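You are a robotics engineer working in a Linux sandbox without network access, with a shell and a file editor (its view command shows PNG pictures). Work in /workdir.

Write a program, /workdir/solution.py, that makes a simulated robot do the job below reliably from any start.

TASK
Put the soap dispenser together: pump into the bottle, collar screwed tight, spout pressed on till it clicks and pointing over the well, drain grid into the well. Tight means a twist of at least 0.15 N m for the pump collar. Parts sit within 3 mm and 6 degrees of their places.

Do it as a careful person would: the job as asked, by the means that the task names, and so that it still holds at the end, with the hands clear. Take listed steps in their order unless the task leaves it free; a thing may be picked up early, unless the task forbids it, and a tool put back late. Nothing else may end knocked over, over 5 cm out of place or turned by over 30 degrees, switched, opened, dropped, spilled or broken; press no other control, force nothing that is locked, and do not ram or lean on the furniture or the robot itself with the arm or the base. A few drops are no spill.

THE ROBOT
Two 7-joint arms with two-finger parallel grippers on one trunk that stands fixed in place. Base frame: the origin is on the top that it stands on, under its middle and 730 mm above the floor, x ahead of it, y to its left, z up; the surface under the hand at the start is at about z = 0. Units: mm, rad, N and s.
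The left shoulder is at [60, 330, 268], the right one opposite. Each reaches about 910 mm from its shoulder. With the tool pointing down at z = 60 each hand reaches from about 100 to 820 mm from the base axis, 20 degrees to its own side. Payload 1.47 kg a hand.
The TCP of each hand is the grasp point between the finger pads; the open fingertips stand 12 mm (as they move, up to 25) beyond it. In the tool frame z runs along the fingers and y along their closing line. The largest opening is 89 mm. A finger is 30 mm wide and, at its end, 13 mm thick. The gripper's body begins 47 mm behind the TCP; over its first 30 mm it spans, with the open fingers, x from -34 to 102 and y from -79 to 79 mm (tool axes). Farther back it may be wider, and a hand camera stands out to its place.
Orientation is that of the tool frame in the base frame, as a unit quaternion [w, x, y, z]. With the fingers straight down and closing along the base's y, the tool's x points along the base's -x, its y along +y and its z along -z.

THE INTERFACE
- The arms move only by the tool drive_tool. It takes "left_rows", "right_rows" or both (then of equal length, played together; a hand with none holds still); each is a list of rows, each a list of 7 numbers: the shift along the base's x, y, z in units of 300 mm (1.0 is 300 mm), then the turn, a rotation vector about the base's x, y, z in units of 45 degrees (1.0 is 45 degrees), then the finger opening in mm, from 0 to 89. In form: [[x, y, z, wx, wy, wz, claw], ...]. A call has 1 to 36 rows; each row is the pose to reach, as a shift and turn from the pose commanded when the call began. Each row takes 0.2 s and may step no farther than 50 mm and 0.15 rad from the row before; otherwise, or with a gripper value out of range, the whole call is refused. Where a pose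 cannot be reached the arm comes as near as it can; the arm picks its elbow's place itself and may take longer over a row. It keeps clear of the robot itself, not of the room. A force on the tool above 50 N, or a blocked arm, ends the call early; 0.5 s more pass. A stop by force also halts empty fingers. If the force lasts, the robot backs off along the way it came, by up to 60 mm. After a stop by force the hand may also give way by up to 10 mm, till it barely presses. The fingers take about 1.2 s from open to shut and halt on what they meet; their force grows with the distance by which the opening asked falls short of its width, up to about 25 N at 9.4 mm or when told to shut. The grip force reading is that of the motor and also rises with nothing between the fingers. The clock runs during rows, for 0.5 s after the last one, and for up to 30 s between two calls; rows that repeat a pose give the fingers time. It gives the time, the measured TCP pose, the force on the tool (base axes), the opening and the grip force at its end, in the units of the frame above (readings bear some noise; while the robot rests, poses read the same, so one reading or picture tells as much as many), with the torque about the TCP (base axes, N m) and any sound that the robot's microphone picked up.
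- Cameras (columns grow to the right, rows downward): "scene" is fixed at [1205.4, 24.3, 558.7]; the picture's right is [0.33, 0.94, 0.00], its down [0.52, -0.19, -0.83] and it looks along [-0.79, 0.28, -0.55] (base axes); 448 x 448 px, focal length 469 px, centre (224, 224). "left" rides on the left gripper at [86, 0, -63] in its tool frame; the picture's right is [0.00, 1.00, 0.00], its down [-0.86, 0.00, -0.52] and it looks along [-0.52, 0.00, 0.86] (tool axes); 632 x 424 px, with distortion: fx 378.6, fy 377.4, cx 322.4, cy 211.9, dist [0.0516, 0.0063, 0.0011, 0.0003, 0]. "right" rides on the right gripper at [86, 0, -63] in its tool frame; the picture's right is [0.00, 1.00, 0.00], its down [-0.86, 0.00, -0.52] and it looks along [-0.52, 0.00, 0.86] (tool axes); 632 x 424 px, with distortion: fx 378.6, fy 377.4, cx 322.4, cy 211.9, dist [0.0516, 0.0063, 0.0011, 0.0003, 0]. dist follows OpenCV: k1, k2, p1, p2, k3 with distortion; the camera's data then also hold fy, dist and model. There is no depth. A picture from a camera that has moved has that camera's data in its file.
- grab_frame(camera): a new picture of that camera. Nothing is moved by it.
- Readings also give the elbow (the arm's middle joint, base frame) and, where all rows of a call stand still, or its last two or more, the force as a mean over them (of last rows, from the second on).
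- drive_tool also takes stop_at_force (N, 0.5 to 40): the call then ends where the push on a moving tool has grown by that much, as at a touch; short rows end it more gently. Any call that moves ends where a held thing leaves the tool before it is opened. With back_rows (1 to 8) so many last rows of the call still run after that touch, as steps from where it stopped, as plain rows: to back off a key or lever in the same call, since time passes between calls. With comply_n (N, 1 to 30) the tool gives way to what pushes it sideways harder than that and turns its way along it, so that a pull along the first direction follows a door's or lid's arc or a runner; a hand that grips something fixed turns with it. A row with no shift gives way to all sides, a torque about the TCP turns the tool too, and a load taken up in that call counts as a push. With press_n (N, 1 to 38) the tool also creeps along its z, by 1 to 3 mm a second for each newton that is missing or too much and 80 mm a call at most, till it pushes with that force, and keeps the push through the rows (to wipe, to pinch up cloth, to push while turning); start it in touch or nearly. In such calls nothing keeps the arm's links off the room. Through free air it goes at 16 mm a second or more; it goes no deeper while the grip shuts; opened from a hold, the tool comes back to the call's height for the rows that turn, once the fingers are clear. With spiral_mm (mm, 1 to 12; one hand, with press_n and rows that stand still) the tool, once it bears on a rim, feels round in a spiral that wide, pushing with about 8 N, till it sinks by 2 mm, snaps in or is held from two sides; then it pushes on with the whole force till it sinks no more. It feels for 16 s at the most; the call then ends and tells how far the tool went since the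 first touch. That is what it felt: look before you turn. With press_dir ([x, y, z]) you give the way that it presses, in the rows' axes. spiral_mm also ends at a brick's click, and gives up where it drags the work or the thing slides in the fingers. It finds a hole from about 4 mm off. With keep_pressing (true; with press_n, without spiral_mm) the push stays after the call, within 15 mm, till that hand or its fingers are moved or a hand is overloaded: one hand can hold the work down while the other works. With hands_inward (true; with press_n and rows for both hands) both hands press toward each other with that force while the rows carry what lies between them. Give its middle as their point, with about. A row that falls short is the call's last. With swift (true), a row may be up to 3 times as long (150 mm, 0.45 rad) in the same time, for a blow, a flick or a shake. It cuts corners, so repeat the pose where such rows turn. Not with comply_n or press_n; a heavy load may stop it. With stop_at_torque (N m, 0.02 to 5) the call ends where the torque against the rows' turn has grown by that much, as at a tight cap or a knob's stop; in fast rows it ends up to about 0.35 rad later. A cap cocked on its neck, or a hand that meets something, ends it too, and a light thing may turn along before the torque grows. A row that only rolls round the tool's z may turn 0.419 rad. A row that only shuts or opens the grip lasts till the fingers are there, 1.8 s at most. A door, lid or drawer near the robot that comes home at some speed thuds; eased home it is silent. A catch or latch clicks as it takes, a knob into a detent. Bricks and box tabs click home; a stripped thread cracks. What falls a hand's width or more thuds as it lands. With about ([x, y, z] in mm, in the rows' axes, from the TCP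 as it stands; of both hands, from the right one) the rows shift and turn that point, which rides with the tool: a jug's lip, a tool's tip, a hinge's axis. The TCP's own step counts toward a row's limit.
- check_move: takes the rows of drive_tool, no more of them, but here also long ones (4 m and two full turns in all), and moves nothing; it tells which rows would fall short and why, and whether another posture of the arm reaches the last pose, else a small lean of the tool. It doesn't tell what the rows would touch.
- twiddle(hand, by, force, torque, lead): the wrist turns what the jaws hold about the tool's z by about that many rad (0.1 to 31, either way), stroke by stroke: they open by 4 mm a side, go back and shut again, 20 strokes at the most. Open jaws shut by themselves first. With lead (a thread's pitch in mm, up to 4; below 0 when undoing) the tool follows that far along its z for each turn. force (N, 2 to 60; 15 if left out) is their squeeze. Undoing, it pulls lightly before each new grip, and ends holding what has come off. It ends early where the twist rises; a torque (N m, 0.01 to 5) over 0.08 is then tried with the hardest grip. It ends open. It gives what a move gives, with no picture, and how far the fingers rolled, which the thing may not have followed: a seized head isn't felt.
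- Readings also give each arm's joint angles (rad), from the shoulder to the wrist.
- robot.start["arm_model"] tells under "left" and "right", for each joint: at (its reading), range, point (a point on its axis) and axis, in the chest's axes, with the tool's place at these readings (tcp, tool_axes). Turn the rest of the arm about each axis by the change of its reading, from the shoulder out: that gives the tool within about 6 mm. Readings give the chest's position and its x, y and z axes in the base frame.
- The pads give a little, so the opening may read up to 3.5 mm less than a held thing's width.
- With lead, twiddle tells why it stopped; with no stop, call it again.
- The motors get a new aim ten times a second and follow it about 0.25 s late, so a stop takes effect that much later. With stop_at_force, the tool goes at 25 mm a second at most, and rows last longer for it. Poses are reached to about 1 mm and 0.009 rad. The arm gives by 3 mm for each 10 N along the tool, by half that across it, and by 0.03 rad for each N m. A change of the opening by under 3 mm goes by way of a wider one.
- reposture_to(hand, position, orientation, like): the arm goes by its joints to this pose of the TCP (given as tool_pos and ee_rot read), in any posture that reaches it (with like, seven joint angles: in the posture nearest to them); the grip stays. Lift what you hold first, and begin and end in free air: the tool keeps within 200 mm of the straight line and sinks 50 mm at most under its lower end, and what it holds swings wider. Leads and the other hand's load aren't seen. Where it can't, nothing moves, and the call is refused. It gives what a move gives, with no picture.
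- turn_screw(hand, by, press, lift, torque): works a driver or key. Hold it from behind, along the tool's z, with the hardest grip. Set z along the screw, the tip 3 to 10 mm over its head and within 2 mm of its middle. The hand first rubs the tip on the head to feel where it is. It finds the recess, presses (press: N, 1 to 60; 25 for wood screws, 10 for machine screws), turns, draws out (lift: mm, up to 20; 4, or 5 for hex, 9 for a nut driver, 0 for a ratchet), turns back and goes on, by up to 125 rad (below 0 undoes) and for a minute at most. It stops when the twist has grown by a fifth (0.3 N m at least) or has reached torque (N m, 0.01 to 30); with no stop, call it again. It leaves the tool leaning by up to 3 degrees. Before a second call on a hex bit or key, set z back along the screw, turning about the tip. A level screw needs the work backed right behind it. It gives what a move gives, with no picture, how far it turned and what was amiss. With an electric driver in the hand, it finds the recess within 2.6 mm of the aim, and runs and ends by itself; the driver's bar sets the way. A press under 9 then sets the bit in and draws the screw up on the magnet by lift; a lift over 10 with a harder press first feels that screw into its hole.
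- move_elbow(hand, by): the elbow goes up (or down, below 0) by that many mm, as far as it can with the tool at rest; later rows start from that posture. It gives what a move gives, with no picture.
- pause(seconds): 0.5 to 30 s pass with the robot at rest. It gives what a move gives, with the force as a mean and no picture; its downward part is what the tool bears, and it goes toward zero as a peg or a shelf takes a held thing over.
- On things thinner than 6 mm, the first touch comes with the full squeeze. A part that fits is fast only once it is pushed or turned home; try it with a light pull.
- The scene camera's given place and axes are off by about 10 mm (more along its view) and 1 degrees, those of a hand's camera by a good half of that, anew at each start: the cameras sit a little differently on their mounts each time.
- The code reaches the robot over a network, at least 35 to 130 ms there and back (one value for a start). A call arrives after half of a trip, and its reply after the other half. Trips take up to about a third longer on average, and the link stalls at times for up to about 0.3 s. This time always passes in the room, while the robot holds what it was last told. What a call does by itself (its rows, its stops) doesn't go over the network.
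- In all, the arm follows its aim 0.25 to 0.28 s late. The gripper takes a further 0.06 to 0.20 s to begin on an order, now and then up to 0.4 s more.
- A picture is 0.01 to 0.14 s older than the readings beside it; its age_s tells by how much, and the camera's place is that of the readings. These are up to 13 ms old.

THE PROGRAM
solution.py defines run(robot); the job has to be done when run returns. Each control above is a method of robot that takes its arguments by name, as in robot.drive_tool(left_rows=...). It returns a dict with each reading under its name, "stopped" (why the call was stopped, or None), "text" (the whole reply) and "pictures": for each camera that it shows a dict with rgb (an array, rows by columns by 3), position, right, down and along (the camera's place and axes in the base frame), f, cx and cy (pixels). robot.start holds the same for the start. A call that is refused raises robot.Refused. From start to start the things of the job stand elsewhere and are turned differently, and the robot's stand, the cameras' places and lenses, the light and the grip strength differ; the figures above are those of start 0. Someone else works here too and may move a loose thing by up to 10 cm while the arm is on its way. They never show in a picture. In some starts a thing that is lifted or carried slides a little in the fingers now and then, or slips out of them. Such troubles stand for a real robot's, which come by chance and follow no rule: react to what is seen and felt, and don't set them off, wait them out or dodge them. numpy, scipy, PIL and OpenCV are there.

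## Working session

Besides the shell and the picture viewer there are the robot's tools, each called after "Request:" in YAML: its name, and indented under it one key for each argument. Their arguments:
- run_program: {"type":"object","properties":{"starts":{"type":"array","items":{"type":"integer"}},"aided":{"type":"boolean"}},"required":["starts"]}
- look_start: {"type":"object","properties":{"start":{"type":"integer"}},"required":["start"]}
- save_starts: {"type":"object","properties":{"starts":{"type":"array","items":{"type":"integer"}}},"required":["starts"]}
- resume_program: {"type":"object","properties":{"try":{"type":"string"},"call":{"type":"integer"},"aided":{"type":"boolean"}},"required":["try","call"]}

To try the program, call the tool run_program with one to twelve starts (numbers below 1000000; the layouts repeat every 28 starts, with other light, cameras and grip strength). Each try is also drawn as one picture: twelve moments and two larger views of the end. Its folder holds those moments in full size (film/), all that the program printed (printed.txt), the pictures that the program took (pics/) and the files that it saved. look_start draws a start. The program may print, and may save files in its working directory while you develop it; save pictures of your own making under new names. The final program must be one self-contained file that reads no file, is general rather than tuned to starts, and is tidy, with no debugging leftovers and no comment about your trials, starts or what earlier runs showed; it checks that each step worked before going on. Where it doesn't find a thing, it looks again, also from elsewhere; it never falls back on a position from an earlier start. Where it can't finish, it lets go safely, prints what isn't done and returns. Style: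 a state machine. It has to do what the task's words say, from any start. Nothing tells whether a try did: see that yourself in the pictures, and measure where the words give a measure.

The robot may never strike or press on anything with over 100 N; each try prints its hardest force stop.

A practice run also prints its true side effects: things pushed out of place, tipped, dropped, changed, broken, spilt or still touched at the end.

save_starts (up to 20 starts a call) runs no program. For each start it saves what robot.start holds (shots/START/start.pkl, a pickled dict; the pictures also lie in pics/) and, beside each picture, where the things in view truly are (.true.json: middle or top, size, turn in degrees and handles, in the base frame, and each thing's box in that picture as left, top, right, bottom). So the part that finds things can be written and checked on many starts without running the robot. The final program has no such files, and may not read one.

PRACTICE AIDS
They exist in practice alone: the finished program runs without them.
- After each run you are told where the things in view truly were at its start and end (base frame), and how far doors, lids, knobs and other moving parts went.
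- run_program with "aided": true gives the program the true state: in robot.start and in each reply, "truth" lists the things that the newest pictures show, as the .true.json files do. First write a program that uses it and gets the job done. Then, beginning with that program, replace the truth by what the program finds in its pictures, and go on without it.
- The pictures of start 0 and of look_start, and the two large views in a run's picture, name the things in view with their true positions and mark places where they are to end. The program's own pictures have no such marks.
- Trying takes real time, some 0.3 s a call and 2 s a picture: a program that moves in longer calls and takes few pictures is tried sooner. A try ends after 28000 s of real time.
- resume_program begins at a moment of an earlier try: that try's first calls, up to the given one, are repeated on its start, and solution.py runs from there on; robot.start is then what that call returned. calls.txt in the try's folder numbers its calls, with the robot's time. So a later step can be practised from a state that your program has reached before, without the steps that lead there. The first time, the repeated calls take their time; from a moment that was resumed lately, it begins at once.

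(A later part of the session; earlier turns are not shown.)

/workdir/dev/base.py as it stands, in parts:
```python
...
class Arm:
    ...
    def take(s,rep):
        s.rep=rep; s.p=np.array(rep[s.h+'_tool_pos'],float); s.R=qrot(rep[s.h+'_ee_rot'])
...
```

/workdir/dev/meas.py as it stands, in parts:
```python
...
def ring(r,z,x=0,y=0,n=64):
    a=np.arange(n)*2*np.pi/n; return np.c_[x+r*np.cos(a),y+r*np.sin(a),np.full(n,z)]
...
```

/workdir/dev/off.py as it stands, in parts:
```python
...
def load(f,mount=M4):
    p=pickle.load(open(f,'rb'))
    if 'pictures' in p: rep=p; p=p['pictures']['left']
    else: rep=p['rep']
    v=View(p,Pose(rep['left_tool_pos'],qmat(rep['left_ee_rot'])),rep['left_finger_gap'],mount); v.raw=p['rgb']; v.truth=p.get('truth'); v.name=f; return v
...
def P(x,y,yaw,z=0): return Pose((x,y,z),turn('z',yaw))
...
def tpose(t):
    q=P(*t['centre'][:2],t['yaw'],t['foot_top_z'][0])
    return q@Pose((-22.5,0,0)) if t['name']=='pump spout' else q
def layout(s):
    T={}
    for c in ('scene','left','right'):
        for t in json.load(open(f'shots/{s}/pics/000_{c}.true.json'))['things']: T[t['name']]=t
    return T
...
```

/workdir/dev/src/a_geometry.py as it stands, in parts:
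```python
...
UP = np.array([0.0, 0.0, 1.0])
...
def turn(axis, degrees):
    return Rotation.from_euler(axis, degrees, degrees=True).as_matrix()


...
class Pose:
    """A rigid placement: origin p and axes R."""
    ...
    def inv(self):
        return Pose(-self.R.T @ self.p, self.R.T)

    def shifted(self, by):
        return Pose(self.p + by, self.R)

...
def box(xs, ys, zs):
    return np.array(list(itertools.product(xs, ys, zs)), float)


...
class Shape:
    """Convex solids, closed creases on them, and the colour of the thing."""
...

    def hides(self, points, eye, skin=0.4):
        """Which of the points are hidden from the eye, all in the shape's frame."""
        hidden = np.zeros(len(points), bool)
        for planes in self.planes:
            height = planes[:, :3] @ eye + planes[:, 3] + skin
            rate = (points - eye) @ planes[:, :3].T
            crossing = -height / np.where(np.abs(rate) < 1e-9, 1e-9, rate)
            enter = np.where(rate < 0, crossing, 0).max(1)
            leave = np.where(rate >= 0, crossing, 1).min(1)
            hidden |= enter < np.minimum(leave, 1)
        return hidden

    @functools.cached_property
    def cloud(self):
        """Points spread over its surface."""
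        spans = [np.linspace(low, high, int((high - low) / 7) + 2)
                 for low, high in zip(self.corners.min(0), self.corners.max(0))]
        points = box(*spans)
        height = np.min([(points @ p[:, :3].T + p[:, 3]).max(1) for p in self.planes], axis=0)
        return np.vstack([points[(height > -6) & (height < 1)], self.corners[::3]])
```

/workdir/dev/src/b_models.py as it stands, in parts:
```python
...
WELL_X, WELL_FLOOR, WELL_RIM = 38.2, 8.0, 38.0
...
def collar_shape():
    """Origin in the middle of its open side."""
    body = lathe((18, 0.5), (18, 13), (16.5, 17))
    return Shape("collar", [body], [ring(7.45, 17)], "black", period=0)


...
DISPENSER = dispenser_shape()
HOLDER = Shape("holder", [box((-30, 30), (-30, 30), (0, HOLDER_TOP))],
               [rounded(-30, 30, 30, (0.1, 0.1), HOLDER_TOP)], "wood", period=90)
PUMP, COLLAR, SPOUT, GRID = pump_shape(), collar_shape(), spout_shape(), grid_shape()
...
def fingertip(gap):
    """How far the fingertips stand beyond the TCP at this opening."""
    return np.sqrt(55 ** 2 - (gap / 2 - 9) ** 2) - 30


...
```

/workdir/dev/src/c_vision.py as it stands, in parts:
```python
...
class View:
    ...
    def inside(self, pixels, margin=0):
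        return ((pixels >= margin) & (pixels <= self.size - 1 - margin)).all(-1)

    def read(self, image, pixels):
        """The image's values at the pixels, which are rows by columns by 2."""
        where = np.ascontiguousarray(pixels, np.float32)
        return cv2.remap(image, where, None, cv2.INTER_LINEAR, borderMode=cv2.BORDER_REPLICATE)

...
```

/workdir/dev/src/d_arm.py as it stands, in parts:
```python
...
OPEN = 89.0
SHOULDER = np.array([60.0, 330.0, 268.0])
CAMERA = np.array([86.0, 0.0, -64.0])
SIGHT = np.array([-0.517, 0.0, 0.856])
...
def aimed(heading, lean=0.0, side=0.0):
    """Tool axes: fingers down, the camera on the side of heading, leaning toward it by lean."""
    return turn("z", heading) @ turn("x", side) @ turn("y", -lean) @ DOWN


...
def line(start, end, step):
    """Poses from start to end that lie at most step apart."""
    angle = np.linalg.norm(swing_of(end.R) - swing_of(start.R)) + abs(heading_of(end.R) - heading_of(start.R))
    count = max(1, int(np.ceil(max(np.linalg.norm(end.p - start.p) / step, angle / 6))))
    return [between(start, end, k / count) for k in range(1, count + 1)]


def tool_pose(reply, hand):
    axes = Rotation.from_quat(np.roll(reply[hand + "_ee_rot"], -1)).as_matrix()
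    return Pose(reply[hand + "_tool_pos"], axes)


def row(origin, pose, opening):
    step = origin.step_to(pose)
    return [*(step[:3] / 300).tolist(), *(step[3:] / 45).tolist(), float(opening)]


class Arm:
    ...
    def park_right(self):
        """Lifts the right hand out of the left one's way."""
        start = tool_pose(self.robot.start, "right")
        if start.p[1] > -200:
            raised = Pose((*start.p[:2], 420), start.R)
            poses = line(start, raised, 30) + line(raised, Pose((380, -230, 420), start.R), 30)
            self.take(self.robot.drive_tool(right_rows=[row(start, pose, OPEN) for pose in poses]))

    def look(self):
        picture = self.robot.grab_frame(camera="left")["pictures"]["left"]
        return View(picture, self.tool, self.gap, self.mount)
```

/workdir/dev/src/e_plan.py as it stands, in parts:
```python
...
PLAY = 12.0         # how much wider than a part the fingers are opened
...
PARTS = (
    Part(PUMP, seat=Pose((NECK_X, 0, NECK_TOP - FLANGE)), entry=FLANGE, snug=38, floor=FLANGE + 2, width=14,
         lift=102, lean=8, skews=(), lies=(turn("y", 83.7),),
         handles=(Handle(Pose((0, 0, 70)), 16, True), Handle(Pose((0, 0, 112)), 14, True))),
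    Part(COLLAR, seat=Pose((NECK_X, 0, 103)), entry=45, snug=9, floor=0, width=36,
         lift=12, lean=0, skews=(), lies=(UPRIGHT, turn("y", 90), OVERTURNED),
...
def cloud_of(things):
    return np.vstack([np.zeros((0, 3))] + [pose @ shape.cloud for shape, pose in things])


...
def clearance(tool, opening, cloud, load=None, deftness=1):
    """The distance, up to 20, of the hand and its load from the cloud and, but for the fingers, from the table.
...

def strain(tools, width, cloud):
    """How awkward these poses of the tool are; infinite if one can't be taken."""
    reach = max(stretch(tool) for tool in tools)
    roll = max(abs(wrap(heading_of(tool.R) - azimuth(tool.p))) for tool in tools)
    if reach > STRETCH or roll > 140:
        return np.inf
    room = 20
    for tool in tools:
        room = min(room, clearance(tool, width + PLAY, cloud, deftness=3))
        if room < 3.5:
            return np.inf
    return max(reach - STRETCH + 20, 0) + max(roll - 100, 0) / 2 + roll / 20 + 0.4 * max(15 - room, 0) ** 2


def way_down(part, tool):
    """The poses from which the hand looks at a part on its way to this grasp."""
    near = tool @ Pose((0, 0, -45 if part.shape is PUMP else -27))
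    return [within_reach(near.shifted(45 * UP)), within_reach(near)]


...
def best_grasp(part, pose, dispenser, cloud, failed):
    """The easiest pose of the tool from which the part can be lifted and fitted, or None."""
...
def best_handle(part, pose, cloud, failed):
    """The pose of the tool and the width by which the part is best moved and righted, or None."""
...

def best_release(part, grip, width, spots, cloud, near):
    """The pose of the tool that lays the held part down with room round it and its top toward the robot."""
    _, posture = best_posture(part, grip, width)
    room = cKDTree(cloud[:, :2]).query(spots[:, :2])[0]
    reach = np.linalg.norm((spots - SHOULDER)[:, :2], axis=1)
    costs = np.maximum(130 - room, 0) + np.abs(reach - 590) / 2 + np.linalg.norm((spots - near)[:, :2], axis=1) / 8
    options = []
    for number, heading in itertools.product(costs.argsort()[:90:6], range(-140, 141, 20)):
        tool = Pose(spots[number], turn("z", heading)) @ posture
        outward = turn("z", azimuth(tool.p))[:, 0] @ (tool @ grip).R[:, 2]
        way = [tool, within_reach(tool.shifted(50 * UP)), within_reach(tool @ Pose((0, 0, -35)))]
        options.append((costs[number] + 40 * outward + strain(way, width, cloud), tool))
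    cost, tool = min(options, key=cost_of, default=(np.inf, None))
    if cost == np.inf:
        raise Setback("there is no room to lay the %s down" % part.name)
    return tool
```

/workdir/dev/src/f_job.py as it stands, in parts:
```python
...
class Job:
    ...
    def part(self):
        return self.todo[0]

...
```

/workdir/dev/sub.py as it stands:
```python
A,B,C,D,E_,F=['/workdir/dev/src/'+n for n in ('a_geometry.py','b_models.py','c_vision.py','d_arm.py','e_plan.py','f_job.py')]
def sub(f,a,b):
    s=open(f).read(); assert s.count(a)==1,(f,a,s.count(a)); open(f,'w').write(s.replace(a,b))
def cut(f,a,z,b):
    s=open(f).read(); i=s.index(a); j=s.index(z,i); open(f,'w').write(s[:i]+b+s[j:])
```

```bash
cd /workdir; ls runs/021_start6 | tr '\n' ' '; echo; grep -n "SETBACK\|^==\|fit " runs/021_start6/log.txt | cut -c1-220 | tail -50; grep -n "SETBACK\|^==\|fit " runs/022_start16/log.txt | cut -c1-200 | sed -n 20,110p
```

```text
calls.txt film.png log.txt printed.txt solution.py v01_pump_calibrate.pkl v02_pump_calibrate.pkl v03_pump_calibrate.pkl v04_pump_calibrate.pkl v05_pump_calibrate.pkl v06_pump_calibrate.pkl v07_pump_survey.pkl v08_pump_survey.pkl v09_pump_pick.pkl v100_spout_survey.pkl v101_spout_search.pkl v102_spout_search.pkl v103_spout_search.pkl v104_spout_search.pkl v105_spout_search.pkl v106_spout_search.pkl v107_spout_search.pkl v108_spout_search.pkl v109_spout_search.pkl v10_pump_pick.pkl v110_spout_search.pkl v111_spout_search.pkl v112_spout_search.pkl v113_spout_search.pkl v114_spout_search.pkl v115_spout_search.pkl v116_spout_search.pkl v117_spout_search.pkl v118_spout_search.pkl v119_spout_search.pkl v11_pump_align.pkl v120_spout_search.pkl v121_spout_search.pkl v122_spout_search.pkl v123_spout_search.pkl v124_spout_search.pkl v125_spout_search.pkl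 v126_spout_search.pkl v127_spout_search.pkl v12_pump_align.pkl v13_pump_inspect.pkl v14_pump_inspect.pkl v15_collar_survey.pkl v16_collar_survey.pkl v17_collar_pick.pkl v18_collar_pick.pkl v19_collar_align.pkl v20_collar_align.pkl v21_collar_inspect.pkl v22_collar_inspect.pkl v23_collar_screw.pkl v24_collar_inspect.pkl v25_collar_inspect.pkl v26_spout_survey.pkl v27_spout_survey.pkl v28_spout_pick.pkl v29_spout_pick.pkl v30_spout_align.pkl v31_spout_align.pkl v32_spout_align.pkl v33_spout_inspect.pkl v34_spout_inspect.pkl v35_spout_survey.pkl v36_spout_survey.pkl v37_spout_search.pkl v38_spout_search.pkl v39_spout_search.pkl v40_spout_search.pkl v41_spout_search.pkl v42_spout_search.pkl v43_spout_search.pkl v44_spout_search.pkl v45_spout_search.pkl v46_spout_search.pkl v47_spout_search.pkl v48_spout_search.pkl v49_spout_search.pkl v50_spout_search.pkl v51_spout_search.pkl v52_spout_search.pkl v53_spout_search.pkl v54_spout_search.pkl v55_spout_search.pkl v56_spout_search.pkl v57_spout_search.pkl v58_spout_search.pkl v59_spout_search.pkl v60_spout_search.pkl v61_spout_search.pkl v62_spout_search.pkl v63_spout_search.pkl v64_spout_survey.pkl v65_spout_survey.pkl v66_spout_search.pkl v67_spout_search.pkl v68_spout_search.pkl v69_spout_search.pkl v70_spout_search.pkl v71_spout_search.pkl v72_spout_search.pkl v73_spout_search.pkl v74_spout_search.pkl v75_spout_search.pkl v76_spout_search.pkl v77_spout_search.pkl v78_spout_search.pkl v79_spout_search.pkl v80_spout_search.pkl v81_spout_search.pkl v82_spout_search.pkl v83_spout_search.pkl v84_spout_search.pkl v85_spout_search.pkl v86_spout_search.pkl v87_spout_search.pkl v88_spout_search.pkl v89_spout_search.pkl v90_spout_search.pkl v91_spout_search.pkl v92_spout_search.pkl v93_spout_search.pkl v94_spout_search.pkl v95_spout_search.pkl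 v96_spout_search.pkl v97_spout_search.pkl v98_spout_search.pkl v99_spout_survey.pkl 
561:    fit spout credit 0.62 [683.1  292.09  20.99] yaw 99.3 tilt 90.0  TRUE [597. 361.] z[3.0, 76.0] yaw 168.0 tilt 90
562:    fit spout credit 0.66 [609.96 359.84  32.  ] yaw 144.0 tilt 180.0  TRUE [597. 361.] z[3.0, 76.0] yaw 168.0 tilt 90
563:    fit spout credit 0.79 [654.28 279.33  32.  ] yaw 89.0 tilt 180.0  TRUE [597. 361.] z[3.0, 76.0] yaw 168.0 tilt 90
564:    fit spout credit 0.74 [676.36 294.82  32.  ] yaw 88.4 tilt 180.0  TRUE [597. 361.] z[3.0, 76.0] yaw 168.0 tilt 90
571:    fit spout credit 0.53 [658.21 292.6   20.99] yaw -86.1 tilt 90.0  TRUE [597. 361.] z[3.0, 76.0] yaw 168.0 tilt 90
572:    fit spout credit 0.57 [674.08 343.67  28.51] yaw -84.7 tilt 172.3  TRUE [597. 361.] z[3.0, 76.0] yaw 168.0 tilt 90
579:    fit spout credit 0.52 [660.74 342.65  20.99] yaw -86.5 tilt 90.0  TRUE [597. 361.] z[3.0, 76.0] yaw 168.0 tilt 90
580:    fit spout credit 0.53 [679.79 327.34  21.96] yaw -87.3 tilt 169.7  TRUE [597. 361.] z[3.0, 76.0] yaw 168.0 tilt 90
583:    fit spout credit 0.62 [492.8  369.08  24.  ] yaw -63.7 tilt 180.0  TRUE [597. 361.] z[3.0, 76.0] yaw 168.0 tilt 90
584:    fit spout credit 0.64 [616.27 358.27   8.  ] yaw -179.0 tilt 0.0  TRUE [597. 361.] z[3.0, 76.0] yaw 168.0 tilt 90
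585:    fit spout credit 0.63 [616.21 358.73   8.  ] yaw 32.5 tilt 0.0  TRUE [597. 361.] z[3.0, 76.0] yaw 168.0 tilt 90
586:    fit spout credit 0.64 [611.71 358.37  20.99] yaw -112.3 tilt 90.0  TRUE [597. 361.] z[3.0, 76.0] yaw 168.0 tilt 90
587:    fit spout credit 0.86 [612.01 371.26  20.99] yaw 173.5 tilt 90.0  TRUE [597. 361.] z[3.0, 76.0] yaw 168.0 tilt 90
588:    fit spout credit 0.70 [676.18 307.84  32.  ] yaw 87.9 tilt 180.0  TRUE [597. 361.] z[3.0, 76.0] yaw 168.0 tilt 90
589:    fit spout credit 0.61 [673.04 294.11  32.  ] yaw -89.5 tilt 180.0  TRUE [597. 361.] z[3.0, 76.0] yaw 168.0 tilt 90
596:    fit spout credit 0.38 [610.2  359.39  32.  ] yaw 157.4 tilt 180.0  TRUE [597. 361.] z[3.0, 76.0] yaw 168.0 tilt 90
597:    fit spout credit 0.42 [615.06 373.69  22.42] yaw 154.9 tilt 104.2  TRUE [597. 361.] z[3.0, 76.0] yaw 168.0 tilt 90
600:    fit spout credit 0.65 [724.05 301.66  12.99] yaw 5.1 tilt 90.0  TRUE [597. 361.] z[3.0, 76.0] yaw 168.0 tilt 90
601:    fit spout credit 0.81 [764.83 304.88  12.99] yaw -177.4 tilt 90.0  TRUE [597. 361.] z[3.0, 76.0] yaw 168.0 tilt 90
602:    fit spout credit 0.66 [725.42 285.54  24.  ] yaw 3.1 tilt 180.0  TRUE [597. 361.] z[3.0, 76.0] yaw 168.0 tilt 90
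603:    fit spout credit 0.68 [675.52 347.17   8.  ] yaw -88.4 tilt 0.0  TRUE [597. 361.] z[3.0, 76.0] yaw 168.0 tilt 90
604:    fit spout credit 0.65 [658.61 265.2   20.99] yaw 92.1 tilt 90.0  TRUE [597. 361.] z[3.0, 76.0] yaw 168.0 tilt 90
605:    fit spout credit 0.76 [655.58 347.18  20.99] yaw -86.6 tilt 90.0  TRUE [597. 361.] z[3.0, 76.0] yaw 168.0 tilt 90
606:    fit spout credit 0.71 [676.11 350.09  32.  ] yaw -91.7 tilt 180.0  TRUE [597. 361.] z[3.0, 76.0] yaw 168.0 tilt 90
613:    fit spout credit 0.55 [757.83 341.7   12.99] yaw -84.6 tilt 90.0  TRUE [597. 361.] z[3.0, 76.0] yaw 168.0 tilt 90
614:    fit spout credit 0.60 [758.38 341.76  13.4 ] yaw -85.5 tilt 93.9  TRUE [597. 361.] z[3.0, 76.0] yaw 168.0 tilt 90
617:    fit spout credit 0.68 [ 543.59 -131.49   12.99] yaw -84.0 tilt 90.0  TRUE [597. 361.] z[3.0, 76.0] yaw 168.0 tilt 90
618:    fit spout credit 0.64 [ 564.86 -167.03   24.  ] yaw 90.1 tilt 180.0  TRUE [597. 361.] z[3.0, 76.0] yaw 168.0 tilt 90
625:    fit spout credit 0.51 [ 512.13 -166.3    12.99] yaw 1.8 tilt 90.0  TRUE [597. 361.] z[3.0, 76.0] yaw 168.0 tilt 90
626:    fit spout credit 0.59 [ 512.92 -165.1     8.86] yaw -0.8 tilt 88.7  TRUE [597. 361.] z[3.0, 76.0] yaw 168.0 tilt 90
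633:    fit spout credit 0.57 [548.44  -4.62  12.99] yaw 92.1 tilt 90.0  TRUE [597. 361.] z[3.0, 76.0] yaw 168.0 tilt 90
634:    fit spout credit 0.59 [547.32  -2.86   9.71] yaw 90.2 tilt 92.6  TRUE [597. 361.] z[3.0, 76.0] yaw 168.0 tilt 90
637:    fit spout credit 0.66 [659.14 333.09  20.99] yaw 90.7 tilt 90.0  TRUE [597. 361.] z[3.0, 76.0] yaw 168.0 tilt 90
638:    fit spout credit 0.67 [654.34 350.57  20.99] yaw 88.9 tilt 90.0  TRUE [597. 361.] z[3.0, 76.0] yaw 168.0 tilt 90
639:    fit spout credit 0.64 [674.49 323.65  32.  ] yaw 87.2 tilt 180.0  TRUE [597. 361.] z[3.0, 76.0] yaw 168.0 tilt 90
646:    fit spout credit 0.57 [657.95 365.91  12.99] yaw -85.7 tilt 90.0  TRUE [597. 361.] z[3.0, 76.0] yaw 168.0 tilt 90
647:    fit spout credit 0.59 [658.21 365.38  13.74] yaw -85.8 tilt 89.8  TRUE [597. 361.] z[3.0, 76.0] yaw 168.0 tilt 90
650:    fit spout credit 0.65 [528.59 306.5    0.  ] yaw 114.5 tilt 0.0  TRUE [597. 361.] z[3.0, 76.0] yaw 168.0 tilt 90
651:    fit spout credit 0.62 [497.7  364.83  24.  ] yaw -65.9 tilt 180.0  TRUE [597. 361.] z[3.0, 76.0] yaw 168.0 tilt 90
652:    fit spout credit 0.64 [520.8  311.27  24.  ] yaw 112.7 tilt 180.0  TRUE [597. 361.] z[3.0, 76.0] yaw 168.0 tilt 90
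659:    fit spout credit 0.40 [464.21 362.31  12.99] yaw -43.2 tilt 90.0  TRUE [597. 361.] z[3.0, 76.0] yaw 168.0 tilt 90
660:    fit spout credit 0.43 [500.99 307.54  12.65] yaw 105.0 tilt 91.8  TRUE [597. 361.] z[3.0, 76.0] yaw 168.0 tilt 90
663:    fit spout credit 0.68 [648.23 257.69  20.99] yaw 80.7 tilt 90.0  TRUE [597. 361.] z[3.0, 76.0] yaw 168.0 tilt 90
664:    fit spout credit 0.64 [595.76 351.14  32.  ] yaw 111.8 tilt 180.0  TRUE [597. 361.] z[3.0, 76.0] yaw 168.0 tilt 90
665:    fit spout credit 0.67 [576.14 359.74  32.  ] yaw -90.0 tilt 180.0  TRUE [597. 361.] z[3.0, 76.0] yaw 168.0 tilt 90
672:    fit spout credit 0.52 [658.47 295.21  20.99] yaw -84.2 tilt 90.0  TRUE [597. 361.] z[3.0, 76.0] yaw 168.0 tilt 90
673:    fit spout credit 0.58 [658.07 295.66  19.67] yaw -83.9 tilt 93.2  TRUE [597. 361.] z[3.0, 76.0] yaw 168.0 tilt 90
680:    fit spout credit 0.45 [610.4 359.9  32. ] yaw 142.5 tilt 180.0  TRUE [597. 361.] z[3.0, 76.0] yaw 168.0 tilt 90
681:    fit spout credit 0.47 [610.48 359.69  31.86] yaw 143.1 tilt 178.5  TRUE [597. 361.] z[3.0, 76.0] yaw 168.0 tilt 90
682:!! SETBACK the spout was not found
90:!! SETBACK the collar is not where it was
91:== recover collar real 199
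94:== survey collar real 206
105:== pick collar real 231
109:    fit collar credit 0.98 [606.06   2.54   0.  ] yaw -4.7 tilt 0.0  TRUE [606.   2.] z[0.0, 17.0] yaw 108.0 tilt 0
112:    fit collar credit 0.99 [605.48   2.6    0.  ] yaw -4.7 tilt 0.0  TRUE [606.   2.] z[0.0, 17.0] yaw 108.0 tilt 0
116:== carry collar real 250
119:!! SETBACK the arm was stopped: the held thing left the tool
120:== recover collar real 264
124:== survey collar real 270
134:== search collar real 286
143:    fit collar credit 0.94 [582.01  81.87  17.  ] yaw 2.6 tilt 180.0  TRUE [583.  82.] z[0.0, 17.0] yaw -52.0 tilt 180
144:== pick collar real 318
148:    fit collar credit 0.99 [582.71  81.6   17.  ] yaw 4.7 tilt 180.0  TRUE [583.  82.] z[0.0, 17.0] yaw -52.0 tilt 180
151:    fit collar credit 0.95 [582.87  81.59  17.  ] yaw 1.4 tilt 180.0  TRUE [583.  82.] z[0.0, 17.0] yaw -52.0 tilt 180
156:== lay_down collar real 350
163:!! SETBACK the collar was laid down to be taken anew
164:== recover collar real 377
167:== survey collar real 386
177:== search collar real 407
186:    fit collar credit 0.57 [642.64 -74.24  18.  ] yaw -140.1 tilt 90.0  TRUE [637. -79.] z[-7.0, 43.0] yaw 130.0 tilt 90
187:    fit collar credit 0.72 [642.85 -74.62  19.47] yaw -42.8 tilt 90.8  TRUE [637. -79.] z[-7.0, 43.0] yaw 130.0 tilt 90
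188:== pick collar real 440
192:    fit collar credit 0.70 [643.23 -73.91  19.47] yaw -42.4 tilt 90.8  TRUE [637. -79.] z[-7.0, 43.0] yaw 130.0 tilt 90
195:    fit collar credit 0.67 [643.12 -74.03  19.47] yaw -42.2 tilt 90.8  TRUE [637. -79.] z[-7.0, 43.0] yaw 130.0 tilt 90
200:== carry collar real 462
203:!! SETBACK the arm was stopped: out of reach
204:== recover collar real 469
206:== carry collar real 470
208:!! SETBACK the arm was stopped: out of reach
209:== recover collar real 474
211:== carry collar real 476
213:!! SETBACK the arm was stopped: out of reach
214:== recover collar real 480
216:== carry collar real 481
218:!! SETBACK the arm was stopped: out of reach
219:== recover collar real 484
221:== lay_down collar real 485
227:!! SETBACK the collar was laid down to be taken anew
228:== recover collar real 511
231:== survey collar real 520
242:== search collar real 543
251:    fit collar credit 0.88 [736.63 323.21  17.  ] yaw -1.3 tilt 180.0  TRUE [737. 323.] z[0.0, 17.0] yaw -121.0 tilt 180
252:== pick collar real 571
256:    fit collar credit 0.98 [736.77 322.82  17.  ] yaw -1.2 tilt 180.0  TRUE [737. 323.] z[0.0, 17.0] yaw -121.0 tilt 180
259:    fit collar credit 0.92 [736.69 322.83  17.  ] yaw -2.0 tilt 180.0  TRUE [737. 323.] z[0.0, 17.0] yaw -121.0 tilt 180
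263:== lay_down collar real 595
270:!! SETBACK the collar was laid down to be taken anew
271:== recover collar real 621
274:== survey collar real 629
284:== search collar real 657
293:    fit collar credit 0.87 [611.46 589.21  18.  ] yaw 139.2 tilt 90.0  TRUE [605. 595.] z[-7.0, 43.0] yaw -130.0 tilt 90
294:== pick collar real 686
298:    fit collar credit 1.00 [611.68 589.18  18.  ] yaw 139.7 tilt 90.0  TRUE [605. 595.] z[-7.0, 43.0] yaw -130.0 tilt 90
301:    fit collar credit 1.00 [611.74 589.08  18.  ] yaw 139.7 tilt 90.0  TRUE [605. 595.] z[-7.0, 43.0] yaw -130.0 tilt 90
306:== carry collar real 709
310:== align collar real 729
314:    fit dispenser credit 0.20 [592.85 273.95   0.  ] yaw 83.2 tilt 0.0  TRUE [595. 274.] z[0.0, 105.0] yaw 82.0 tilt 0
315:!! SETBACK the dispenser is not where it was
316:== recover collar real 733
319:== survey collar real 740
329:== carry collar real 763
332:== align collar real 777
336:    fit dispenser credit 0.20 [595.78 273.35   0.  ] yaw 80.5 tilt 0.0  TRUE [595. 274.] z[0.0, 105.0] yaw 82.0 tilt 0
337:!! SETBACK the dispenser is not where it was
338:== recover collar real 779
341:== survey collar real 789
351:== carry collar real 819
354:== align collar real 837
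358:    fit dispenser credit 0.20 [594.27 273.62   0.  ] yaw 82.0 tilt 0.0  TRUE [595. 274.] z[0.0, 105.0] yaw 82.0 tilt 0
359:!! SETBACK the dispenser is not where it was
360:== recover collar real 843
363:== survey collar real 855
373:== carry collar real 884
376:== align collar real 901
380:    fit dispenser credit 0.17 [593.42 273.67   0.  ] yaw 82.7 tilt 0.0  TRUE [595. 274.] z[0.0, 105.0] yaw 82.0 tilt 0
381:!! SETBACK the dispenser is not where it was
382:== recover collar real 909
385:== survey collar real 927
395:== lay_down collar real 953
401:!! SETBACK the collar was laid down to be taken anew
402:== recover collar real 986
405:== survey collar real 994
415:== search collar real 1014
424:    fit collar credit 0.93 [638.16 -82.48  -0.5 ] yaw -2.1 tilt 0.0  TRUE [639. -83.] z[0.0, 17.0] yaw 85.0 tilt 0
425:== pick collar real 1046
429:    fit collar credit 0.93 [638.44 -82.74  -0.5 ] yaw -2.1 tilt 0.0  TRUE [639. -83.] z[0.0, 17.0] yaw 85.0 tilt 0
432:    fit collar credit 0.94 [637.73 -82.3   -0.5 ] yaw -2.1 tilt 0.0  TRUE [639. -83.] z[0.0, 17.0] yaw 85.0 tilt 0
436:== carry collar real 1066
439:== align collar real 1076
443:    fit dispenser credit 0.96 [594.29 274.4    0.  ] yaw 81.9 tilt 0.0  TRUE [595. 274.] z[0.0, 105.0] yaw 82.0 tilt 0
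```

```bash
cd /workdir; for f in $(grep -l "left the tool" runs/0*/log.txt); do echo "--- $f"; grep -n -B3 "SETBACK.*left the tool" $f | cut -c1-150; done 2>/dev/null | head -90; ls runs | wc -l; ls runs | tr '\n' ' '
```

```text
--- runs/016_start0/log.txt
319-    found grid [738.89 443.47   0.  ] yaw 86.8 tilt 0.0  TRUE [739. 443.] z[0.0, 34.0] yaw 87.0 tilt 0
320-== carry spout real 848
321-  #166 drive20 t541 [655.  132.4 287. ] h14.7 l17.2 F [-0.6, 0.0, 0.2] Tz -0.02 gap 0.0 20.6 J [ 0.3  0.3  0.   1.6 -0.1  0.9  0.7] stopped in row
322:!! SETBACK the arm was stopped: stopped in row 6 (left hand): the held thing left the tool; the commanded pose is now the measured one
--- runs/016_start6/log.txt
90-== carry collar real 214
91-  #51 drive11 t150 [728.4  80.8  97.9] h9.9 l1.7 F [-0.05, -0.08, 0.1] Tz 0.0 gap 0.2 8.7 J [ 0.4  1.  -0.1  0.8  0.1  1.2  0.5]  
92-  #52 drive12 t150 [728.4  80.8  98. ] h9.9 l1.7 F [-0.3, -0.2, 0.9] Tz -0.03 gap 0.2 20.8 J [ 0.4  1.  -0.1  0.8  0.1  1.2  0.5] stopped in row 1 
93:!! SETBACK the arm was stopped: stopped in row 1 (left hand): the held thing left the tool; the commanded pose is now the measured one
--- runs/021_start11/log.txt
191-== carry spout real 498
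192-  #106 drive10 t364 [715.7 241.3  88.8] h-50.6 l0.2 F [0.0, 0.07, 0.13] Tz 0.0 gap 25.9 27.8 J [-0.   0.8  0.3  1.3 -0.2  1.1 -0.6]  
193-  #107 drive14 t368 [584.6 286.2 203. ] h-92.4 l0.2 F [-0.44, 0.06, 0.26] Tz 0.02 gap 0.4 20.8 J [-0.3  0.2  0.4  1.9 -0.1  1.1 -1.5] stopped in r
194:!! SETBACK the arm was stopped: the held thing left the tool
--- runs/021_start8/log.txt
187-  #101 drive3 t351 [756.1 188.8  31.1] h-44.5 l15.9 F [-0.15, 0.09, 0.29] Tz 0.04 gap 26.1 28.3 J [-0.   0.9  0.2  1.3 -0.   0.7 -0.6]  
188-== carry spout real 490
189-  #102 drive10 t353 [756.  187.8  79.8] h-44.5 l16.0 F [-0.3, 0.2, 0.5] Tz -0.02 gap 0.0 20.2 J [-0.   0.9  0.3  1.3 -0.   0.8 -0.6] stopped in ro
190:!! SETBACK the arm was stopped: the held thing left the tool
--- runs/022_start16/log.txt
116-== carry collar real 250
117-  #62 drive10 t180 [604.6   1.9  88. ] h-14.4 l0.1 F [-0.12, -0.32, -0.09] Tz 0.03 gap 35.9 28.3 J [ 0.4  0.7  0.1  1.4 -0.1  1.   0.4]  
118-  #63 drive13 t182 [594.1 154.5 192.9] h-16.2 l0.2 F [1.5, 2.4, 0.9] Tz 0.0 gap 0.0 21.9 J [ 0.2  0.3  0.1  1.7 -0.1  1.1  0.1] stopped in row 10 
119:!! SETBACK the arm was stopped: the held thing left the tool
51
004_start4 005_start4 006_start4 007_start4 008_start4 009_start4 010_start4 011_start4 012_start4 013_start0 013_start1 013_start2 013_start22 013_start3 013_start5 013_start6 013_start7 014_start0 014_start1 015_start1 016_start0 016_start1 016_start2 016_start3 016_start5 016_start6 017_start5 018_start5 019_start5 020_start5 021_start0 021_start1 021_start10 021_start11 021_start3 021_start6 021_start8 021_start9 022_start12 022_start13 022_start14 022_start15 022_start16 022_start17 022_start18 022_start19 022_start20 022_start21 022_start22 022_start23 023_start14 
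```

```bash
cd /workdir; mkdir -p dev/old/src4 && cp dev/src/* dev/old/src4/; cat > /tmp/ch1.py <<'EOF'
exec(open('/workdir/dev/sub.py').read())
# right hand
cut(D,'''        start = tool_pose(self.robot.start, "right")''','''
    def look(self):''','''        start = tool_pose(self.robot.start, "right")
        raised, parked = Pose((*start.p[:2], PARKED[2]), start.R), Pose(PARKED, start.R)
        poses = line(start, raised, 30) + line(raised, parked, 30)
        self.take(self.robot.drive_tool(right_rows=[row(start, pose, OPEN) for pose in poses]))
''')
sub(D,'''CAMERA = np.array(''','''PARKED = (330.0, -480.0, 430.0)
CAMERA = np.array(''')
# collar alike
sub(B,'''    return Shape("collar", [body], [ring(7.45, 17)], "black", period=0)''',
 '''    return Shape("collar", [body], [ring(7.45, 17)], "black", period=0)''')
# rests
cut(E_,'''    @functools.cached_property
    def rests(self):''','''    @functools.cached_property
    def holds(self):''','''    def resting(self, R):
        """Its pose on the table with these axes and with its middle over the origin."""
        return Pose((*-R[:2] @ self.shape.middle, -(self.shape.corners @ R[2]).min()), R)

    @functools.cached_property
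    def rests(self):
        return [self.resting(R) for R in self.lies]

    @functools.cached_property
    def leanings(self):
        """Poses that it can only keep against something."""
        return [self.resting(turn(axis, angle) @ R) for R in self.lies for axis in "xy" for angle in (-50, -25, 25, 50)]

''')
sub(E_,'''def strain(tools, width, cloud):''','''def strain(tools, width, cloud, play=PLAY):''')
sub(E_,'''clearance(tool, width + PLAY, cloud, deftness=3)''','''clearance(tool, width + play, cloud, deftness=3)''')
sub(E_,'''def best_release(''','''def best_drag(part, pose, cloud, spots):
    """The first and the last pose of the shut hand that draws the part into the open by its top, or None."""
    own = pose @ part.shape.cloud
    top = own[own[:, 2] > own[:, 2].max() - 1].mean(0)
    walls, free = cKDTree(cloud[cloud[:, 2] > own[:, 2].min() + 4, :2]), cKDTree(spots)

    def crampedness(shift):
        room = np.mean([min(walls.query((own + share * shift)[:, :2])[0].min(), 60) for share in np.linspace(0, 1, 7)])
        return 0.1 * free.query(top + shift)[0] - room

    shifts = [length * turn("z", way)[:, 0] for way in range(0, 360, 15) for length in (12, 25, 55)
              if length < 30 or free.query(top + length * turn("z", way)[:, 0])[0] < max(free.query(top)[0], 45)]
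    options = []
    for shift, heading, lean, side in itertools.product(sorted(shifts, key=crampedness)[:3], range(-160, 161, 20),
                                                        (0, -20, 20, -35, 35), (0, -20, 20, -35, 35)):
        R = aimed(heading, lean, side)
        first = Pose(top - R @ (-15 * np.sign(lean), 0, fingertip(0)), R)
        way = [first, first.shifted(shift), first.shifted(15 * UP), *way_down(part, first)]
        options.append((strain(way, 0, cloud, play=0) + (abs(lean) + abs(side)) / 4, way[:2]))
    cost, way = min(options, key=cost_of)
    return way if cost < np.inf else None


def best_release(''')
EOF
python /tmp/ch1.py; cat > dev/t12.py <<'EOF'
exec(open('dev/off.py').read())
import collections
rng=np.random.default_rng(int(sys.argv[2])); mode=sys.argv[1]; R=collections.defaultdict(collections.Counter); t00=time.time(); bad=[]; TD=[]
while time.time()-t00<float(sys.argv[3]):
    s=rng.integers(28)
    if s==22: continue
    T=layout(s); W={n:(sh,tpose(T[k])) for n,k,sh in (('dispenser','soap dispenser',DISPENSER),('holder','pump holder',HOLDER),('collar','pump collar',COLLAR),('spout','pump spout',SPOUT),('grid','drain grid',GRID))}
    k=rng.integers(1 if mode=='move' else 0,4); part=PARTS[k]; D=W['dispenser'][1]
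    if mode=='well' and k in (0,3): continue
    for p in PARTS[:k]: W[p.name]=(p.shape,D@p.seat)
    home=(W.pop(part.name)[1] if k else W['holder'][1])@part.shape.middle; cloud=cloud_of(W.values()); a=rng.uniform(0,7); z=0
    if mode=='move': r=0; c=home+rng.uniform(50,100)*np.array([np.cos(a),np.sin(a),0])
    elif mode=='well': r=rng.integers(len(part.rests)); c=D@(WELL_X+rng.uniform(-40,40),rng.uniform(-22,22),0); z=8
    else: r=rng.integers(len(part.rests)); c=home+rng.uniform()*(D@part.seat.p-home)+rng.uniform(0,90)*np.array([np.cos(a),np.sin(a),0])
    pose=Pose((*c[:2],z),turn('z',rng.uniform(0,360)))@part.rests[r]; own=pose@part.shape.cloud
    if mode=='well':
        q=D.inv()@own
        if np.abs(q[:,0]-WELL_X).max()>54 or np.abs(q[:,1]).max()>35: continue
    elif own[:,0].max()>790 or cKDTree(cloud[:,:2]).query(own[:,:2])[0].min()<(10 if mode=='move' else 1): continue
    cells=box(np.arange(600,730,8),np.arange(-100,620,8),[0]); dd=cKDTree(np.vstack([cloud,own])[:,:2]).query(cells[:,:2])[0]; spots=cells[dd>65]
    key=(part.name,int(r)); tag=''
    for n in range(3):
        if best_grasp(part,pose,D,cloud,[]): tag+='direct'; break
        h=best_handle(part,pose,cloud,[])
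        if h: tag+='h'; break
        t=time.time(); w=best_drag(part,pose,cloud,spots); TD.append(time.time()-t)
        if not w: tag+='NONE'; bad.append((s,k,pose.p,pose.R)); break
        tag+='drag%d '%np.linalg.norm(w[1].p-w[0].p); pose=pose.shifted(w[1].p-w[0].p)
    R[key][tag]+=1
for k in sorted(R): print(k,dict(R[k]))
print('drag time',np.mean(TD),max(TD)); pickle.dump(bad,open('/tmp/bad_%s.pkl'%mode,'wb'))
EOF
(timeout 500 python dev/t12.py fall 1 400 > /tmp/a.txt 2>&1 &  timeout 500 python dev/t12.py well 2 400 > /tmp/b.txt 2>&1; wait); cat /tmp/a.txt /tmp/b.txt
```

```text
('collar', 0) {'direct': 25, 'drag54 direct': 2, 'NONE': 1}
('collar', 1) {'NONE': 2, 'h': 22, 'direct': 3, 'drag54 h': 1, 'drag54 direct': 1, 'drag55 h': 2, 'drag25 h': 1}
('collar', 2) {'h': 28, 'drag54 h': 3, 'NONE': 2}
('grid', 0) {'direct': 17, 'h': 1}
('grid', 1) {'drag54 drag55 drag55 ': 1, 'h': 14, 'drag55 drag55 drag11 ': 1, 'drag55 drag55 drag54 ': 1, 'drag54 drag54 h': 1, 'drag54 drag55 h': 1}
('grid', 2) {'h': 16}
('pump', 0) {'drag54 direct': 2, 'drag55 drag54 h': 1, 'drag25 h': 3, 'h': 20, 'drag55 h': 1, 'direct': 8, 'drag55 drag55 h': 1, 'drag54 drag54 h': 1, 'drag54 h': 1, 'drag24 h': 1, 'drag12 drag11 drag11 ': 1, 'NONE': 1}
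('spout', 0) {'direct': 10, 'drag54 direct': 2}
('spout', 1) {'h': 12, 'drag55 h': 2, 'drag54 h': 2}
('spout', 2) {'h': 15, 'drag54 h': 3}
('spout', 3) {'h': 15}
drag time 4.1622808586467395 7.2232489585876465
('collar', 0) {'drag12 h': 1, 'drag24 direct': 2, 'drag24 drag12 drag12 ': 1, 'direct': 4, 'drag55 drag12 drag11 ': 1, 'drag24 drag11 drag12 ': 1, 'drag25 direct': 1}
('collar', 1) {'drag24 h': 1, 'h': 4, 'drag54 h': 1, 'drag11 h': 1, 'drag55 drag11 h': 1, 'drag25 direct': 1, 'drag25 h': 1}
('collar', 2) {'drag11 drag12 h': 1, 'h': 9, 'drag55 drag11 h': 3, 'drag25 h': 2, 'drag55 drag11 drag12 ': 1, 'drag55 drag12 h': 1, 'drag12 drag12 h': 1, 'drag24 drag11 drag12 ': 1}
('spout', 0) {'direct': 2, 'h': 2, 'drag25 direct': 1, 'drag12 h': 1}
('spout', 2) {'drag12 drag11 h': 1, 'h': 1, 'drag11 h': 1}
drag time 5.120330487357245 7.771223545074463
```

```bash
cd /workdir; cat > /tmp/ch2.py <<'EOF'
exec(open('/workdir/dev/sub.py').read())
sub(A,'''    def hides(self, points''','''    def height(self, points):
        """How far the points, in its frame, lie outside it at least; below 0 inside."""
        return np.min([(points @ p[:, :3].T + p[:, 3]).max(1) for p in self.planes], axis=0)

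    def hides(self, points''')
sub(A,'''        height = np.min([(points @ p[:, :3].T + p[:, 3]).max(1) for p in self.planes], axis=0)
        return np.vstack([points[(height''','''        height = self.height(points)
        return np.vstack([points[(height''')
cut(E_,'def best_drag(','def best_release(','''def best_shifts(own, others, spots):
    """The level shifts that give a thing with these points room without pushing another, the best first."""
    middle, raised, cloud = own.mean(0), own[own[:, 2] > own[:, 2].min() + 3], cloud_of(others)
    walls, free = cKDTree(cloud[cloud[:, 2] > raised[:, 2].min(), :2]), cKDTree(spots)
    options = []
    for length, way in itertools.product((12, 25, 55), range(0, 360, 15)):
        shift = length * turn("z", way)[:, 0]
        swept = np.vstack([raised + share * shift for share in np.linspace(0.2, 1, 5)])
        afield = free.query(middle + shift)[0]
        if (all(shape.height(pose.inv() @ swept).min() > -1 for shape, pose in others)
                and (length < 30 or afield < max(free.query(middle)[0], 45))):
            options.append((0.1 * afield - min(walls.query((raised + shift)[:, :2])[0].min(), 60), shift))
    return [shift for _, shift in sorted(options, key=cost_of)]


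def best_drag(part, pose, others, spots):
    """The first and the last pose of the shut hand that draws the part into the open by its top, or None."""
    own, cloud = pose @ part.shape.cloud, cloud_of(others)
    top = own[own[:, 2] > own[:, 2].max() - 1].mean(0)
    leans = sorted(itertools.product(range(-45, 46, 15), repeat=2), key=np.linalg.norm)
    for shift, (lean, side) in itertools.product(best_shifts(own, others, spots)[:2], leans):
        axes = [aimed(heading, lean, side) for heading in range(-160, 161, 20)]
        firsts = [Pose(top - R @ (-15 * np.sign(lean), 0, fingertip(0)), R) for R in axes]
        ways = [[first, first.shifted(shift), first.shifted(15 * UP), *way_down(part, first)] for first in firsts]
        cost, way = min(((strain(way, 0, cloud, play=0), way) for way in ways), key=cost_of)
        if cost < 45:
            return way[:2]
    return None


''')
EOF
python /tmp/ch2.py; sed -i 's/best_drag(part,pose,cloud,spots)/best_drag(part,pose,list(W.values()),spots)/' dev/t12.py
(timeout 500 python dev/t12.py fall 1 300 > /tmp/a.txt 2>&1 &  timeout 500 python dev/t12.py well 2 300 > /tmp/b.txt 2>&1; wait); cat /tmp/a.txt /tmp/b.txt
```

```text
('collar', 0) {'direct': 45, 'NONE': 2, 'drag54 direct': 1}
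('collar', 1) {'NONE': 1, 'h': 31, 'direct': 8, 'drag54 h': 7, 'drag54 direct': 3, 'drag25 h': 1, 'drag55 h': 1}
('collar', 2) {'h': 43, 'drag54 h': 4, 'NONE': 3}
('grid', 0) {'direct': 24, 'h': 2}
('grid', 1) {'drag54 drag54 drag54 ': 1, 'h': 19, 'drag55 drag54 drag11 ': 1, 'drag54 h': 2, 'drag55 drag54 h': 1, 'NONE': 1, 'drag55 drag55 drag55 ': 1, 'drag55 drag55 drag54 ': 1}
('grid', 2) {'h': 28}
('pump', 0) {'drag54 direct': 2, 'NONE': 2, 'drag25 h': 2, 'h': 38, 'drag55 h': 1, 'direct': 14, 'drag24 h': 2, 'drag55 drag12 drag12 ': 1, 'drag25 drag54 direct': 1, 'drag54 h': 2, 'drag11 drag24 h': 1, 'drag25 drag54 h': 1, 'drag24 drag11 drag54 ': 1, 'drag11 drag11 h': 1, 'drag12 drag12 drag12 ': 1, 'drag24 direct': 1}
('spout', 0) {'direct': 16, 'drag54 direct': 1, 'drag55 direct': 1}
('spout', 1) {'h': 21, 'drag55 h': 1, 'drag54 h': 1, 'NONE': 2}
('spout', 2) {'h': 28, 'drag54 h': 2, 'drag54 drag55 h': 1, 'drag55 h': 1}
('spout', 3) {'h': 25, 'drag25 h': 1}
drag time 0.7726625012762752 5.416256904602051
('collar', 0) {'drag11 h': 1, 'drag25 direct': 3, 'drag12 drag12 direct': 2, 'direct': 7, 'drag24 direct': 7, 'drag12 direct': 1, 'drag55 direct': 2}
('collar', 1) {'drag55 h': 2, 'h': 13, 'drag25 h': 5, 'drag12 h': 2, 'drag24 drag12 drag12 ': 1, 'drag24 h': 1}
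('collar', 2) {'drag12 h': 4, 'h': 14, 'drag24 h': 2, 'drag25 h': 5, 'drag12 drag24 h': 1, 'drag55 drag12 h': 3, 'drag12 drag12 h': 2, 'drag55 drag11 h': 1, 'drag11 h': 1, 'drag11 drag12 h': 2}
('spout', 0) {'direct': 2, 'h': 4, 'drag25 direct': 1, 'drag11 direct': 1}
('spout', 1) {'drag12 h': 1, 'h': 1, 'drag12 drag12 drag12 ': 1, 'drag25 h': 1}
('spout', 2) {'drag12 drag12 h': 1, 'h': 3, 'drag12 drag11 h': 1, 'drag12 h': 1}
('spout', 3) {'h': 2, 'drag24 h': 1}
drag time 0.24468920681927656 0.3828449249267578
```

```bash
cd /workdir; cat > dev/t23.py <<'EOF'
exec(open('dev/off.py').read())
for s,k,p,R in pickle.load(open('/tmp/bad_fall.pkl','rb')):
    T=layout(s); W={n:(sh,tpose(T[q])) for n,q,sh in (('dispenser','soap dispenser',DISPENSER),('holder','pump holder',HOLDER),('collar','pump collar',COLLAR),('spout','pump spout',SPOUT),('grid','drain grid',GRID))}
    part=PARTS[k]; D=W['dispenser'][1]
    for q in PARTS[:k]: W[q.name]=(q.shape,D@q.seat)
    if k: W.pop(part.name)
    pose=Pose(p,R); own=pose@part.shape.cloud
    cells=box(np.arange(600,730,8),np.arange(-100,620,8),[0]); dd=cKDTree(np.vstack([cloud_of(W.values()),own])[:,:2]).query(cells[:,:2])[0]; spots=cells[dd>65]
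    print(s,part.name,pose@part.shape.middle,'tilt %.0f'%pose.tilt,{n:(round(float(sh.height(w.inv()@own).min())),(w.p-pose@part.shape.middle)[:2].round()) for n,(sh,w) in W.items() if sh.height(w.inv()@own).min()<50}, best_shifts(own,list(W.values()),spots)[:2])
part=PARTS[3]; D=P(600,-100,90); cloud=cloud_of([(DISPENSER,D)])
for x in (560,620,680,740):
    print(x,''.join('h' if best_handle(part,P(x,330,yaw)@part.rests[1],cloud,[]) else '.' for yaw in range(0,360,15)))
EOF
timeout 500 python dev/t23.py
```

```text
14 pump [695.8   57.18  10.34] tilt 84 {'holder': (8, array([-44.,  23.])), 'collar': (21, array([59., 10.])), 'spout': (29, array([ 21., 105.]))} [array([ -0., -55.,   0.]), array([-14.24, -53.13,   0.  ])]
21 collar [713.04 112.46  18.  ] tilt 90 {'holder': (-6, array([-43.,  23.]))} [array([ 53.13, -14.24,   0.  ]), array([ 47.63, -27.5 ,   0.  ])]
14 collar [629.36 135.8    8.25] tilt 0 {'dispenser': (24, array([-13., 146.])), 'holder': (3, array([ 23., -56.]))} [array([-53.13, -14.24,   0.  ]), array([-47.63, -27.5 ,   0.  ])]
0 spout [644.7  251.22   9.18] tilt 90 {'dispenser': (-3, array([-36.,  72.])), 'pump': (26, array([-47.,  15.]))} []
23 spout [697.09 299.24   9.18] tilt 90 {'dispenser': (34, array([-102.,   31.])), 'grid': (-1, array([18., 58.]))} []
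2 grid [605.46 369.18  19.44] tilt 134 {'dispenser': (-2, array([  2., -62.]))} []
16 collar [694.78  62.6    8.25] tilt 180 {'holder': (-17, array([-9., 24.]))} []
16 collar [698.24  53.84   8.25] tilt 0 {'holder': (-12, array([-12.,  33.]))} []
12 collar [652.72  84.89   8.25] tilt 180 {'holder': (-11, array([-33., -17.]))} [array([38.89, 38.89,  0.  ]), array([47.63, 27.5 ,  0.  ])]
0 pump [647.3  191.53  10.34] tilt 84 {'dispenser': (17, array([-38., 131.])), 'holder': (5, array([-15., -52.])), 'spout': (22, array([71., 49.]))} [array([-24.15,   6.47,   0.  ]), array([21.65, 12.5 ,  0.  ])]
0 collar [649.07 189.56   8.25] tilt 180 {'dispenser': (20, array([-40., 133.])), 'holder': (-2, array([-17., -50.]))} [array([55.,  0.,  0.]), array([17.68, 17.68,  0.  ])]
560 hhhhhhhhhhhhhhhhhhhhhhhh
620 hhhhhh.hhhhhhhhhhhhhhhhh
680 hhhh.....hhhhhhhhhhhhhhh
740 hhh.......hhhhhhhhhhhhhh
```

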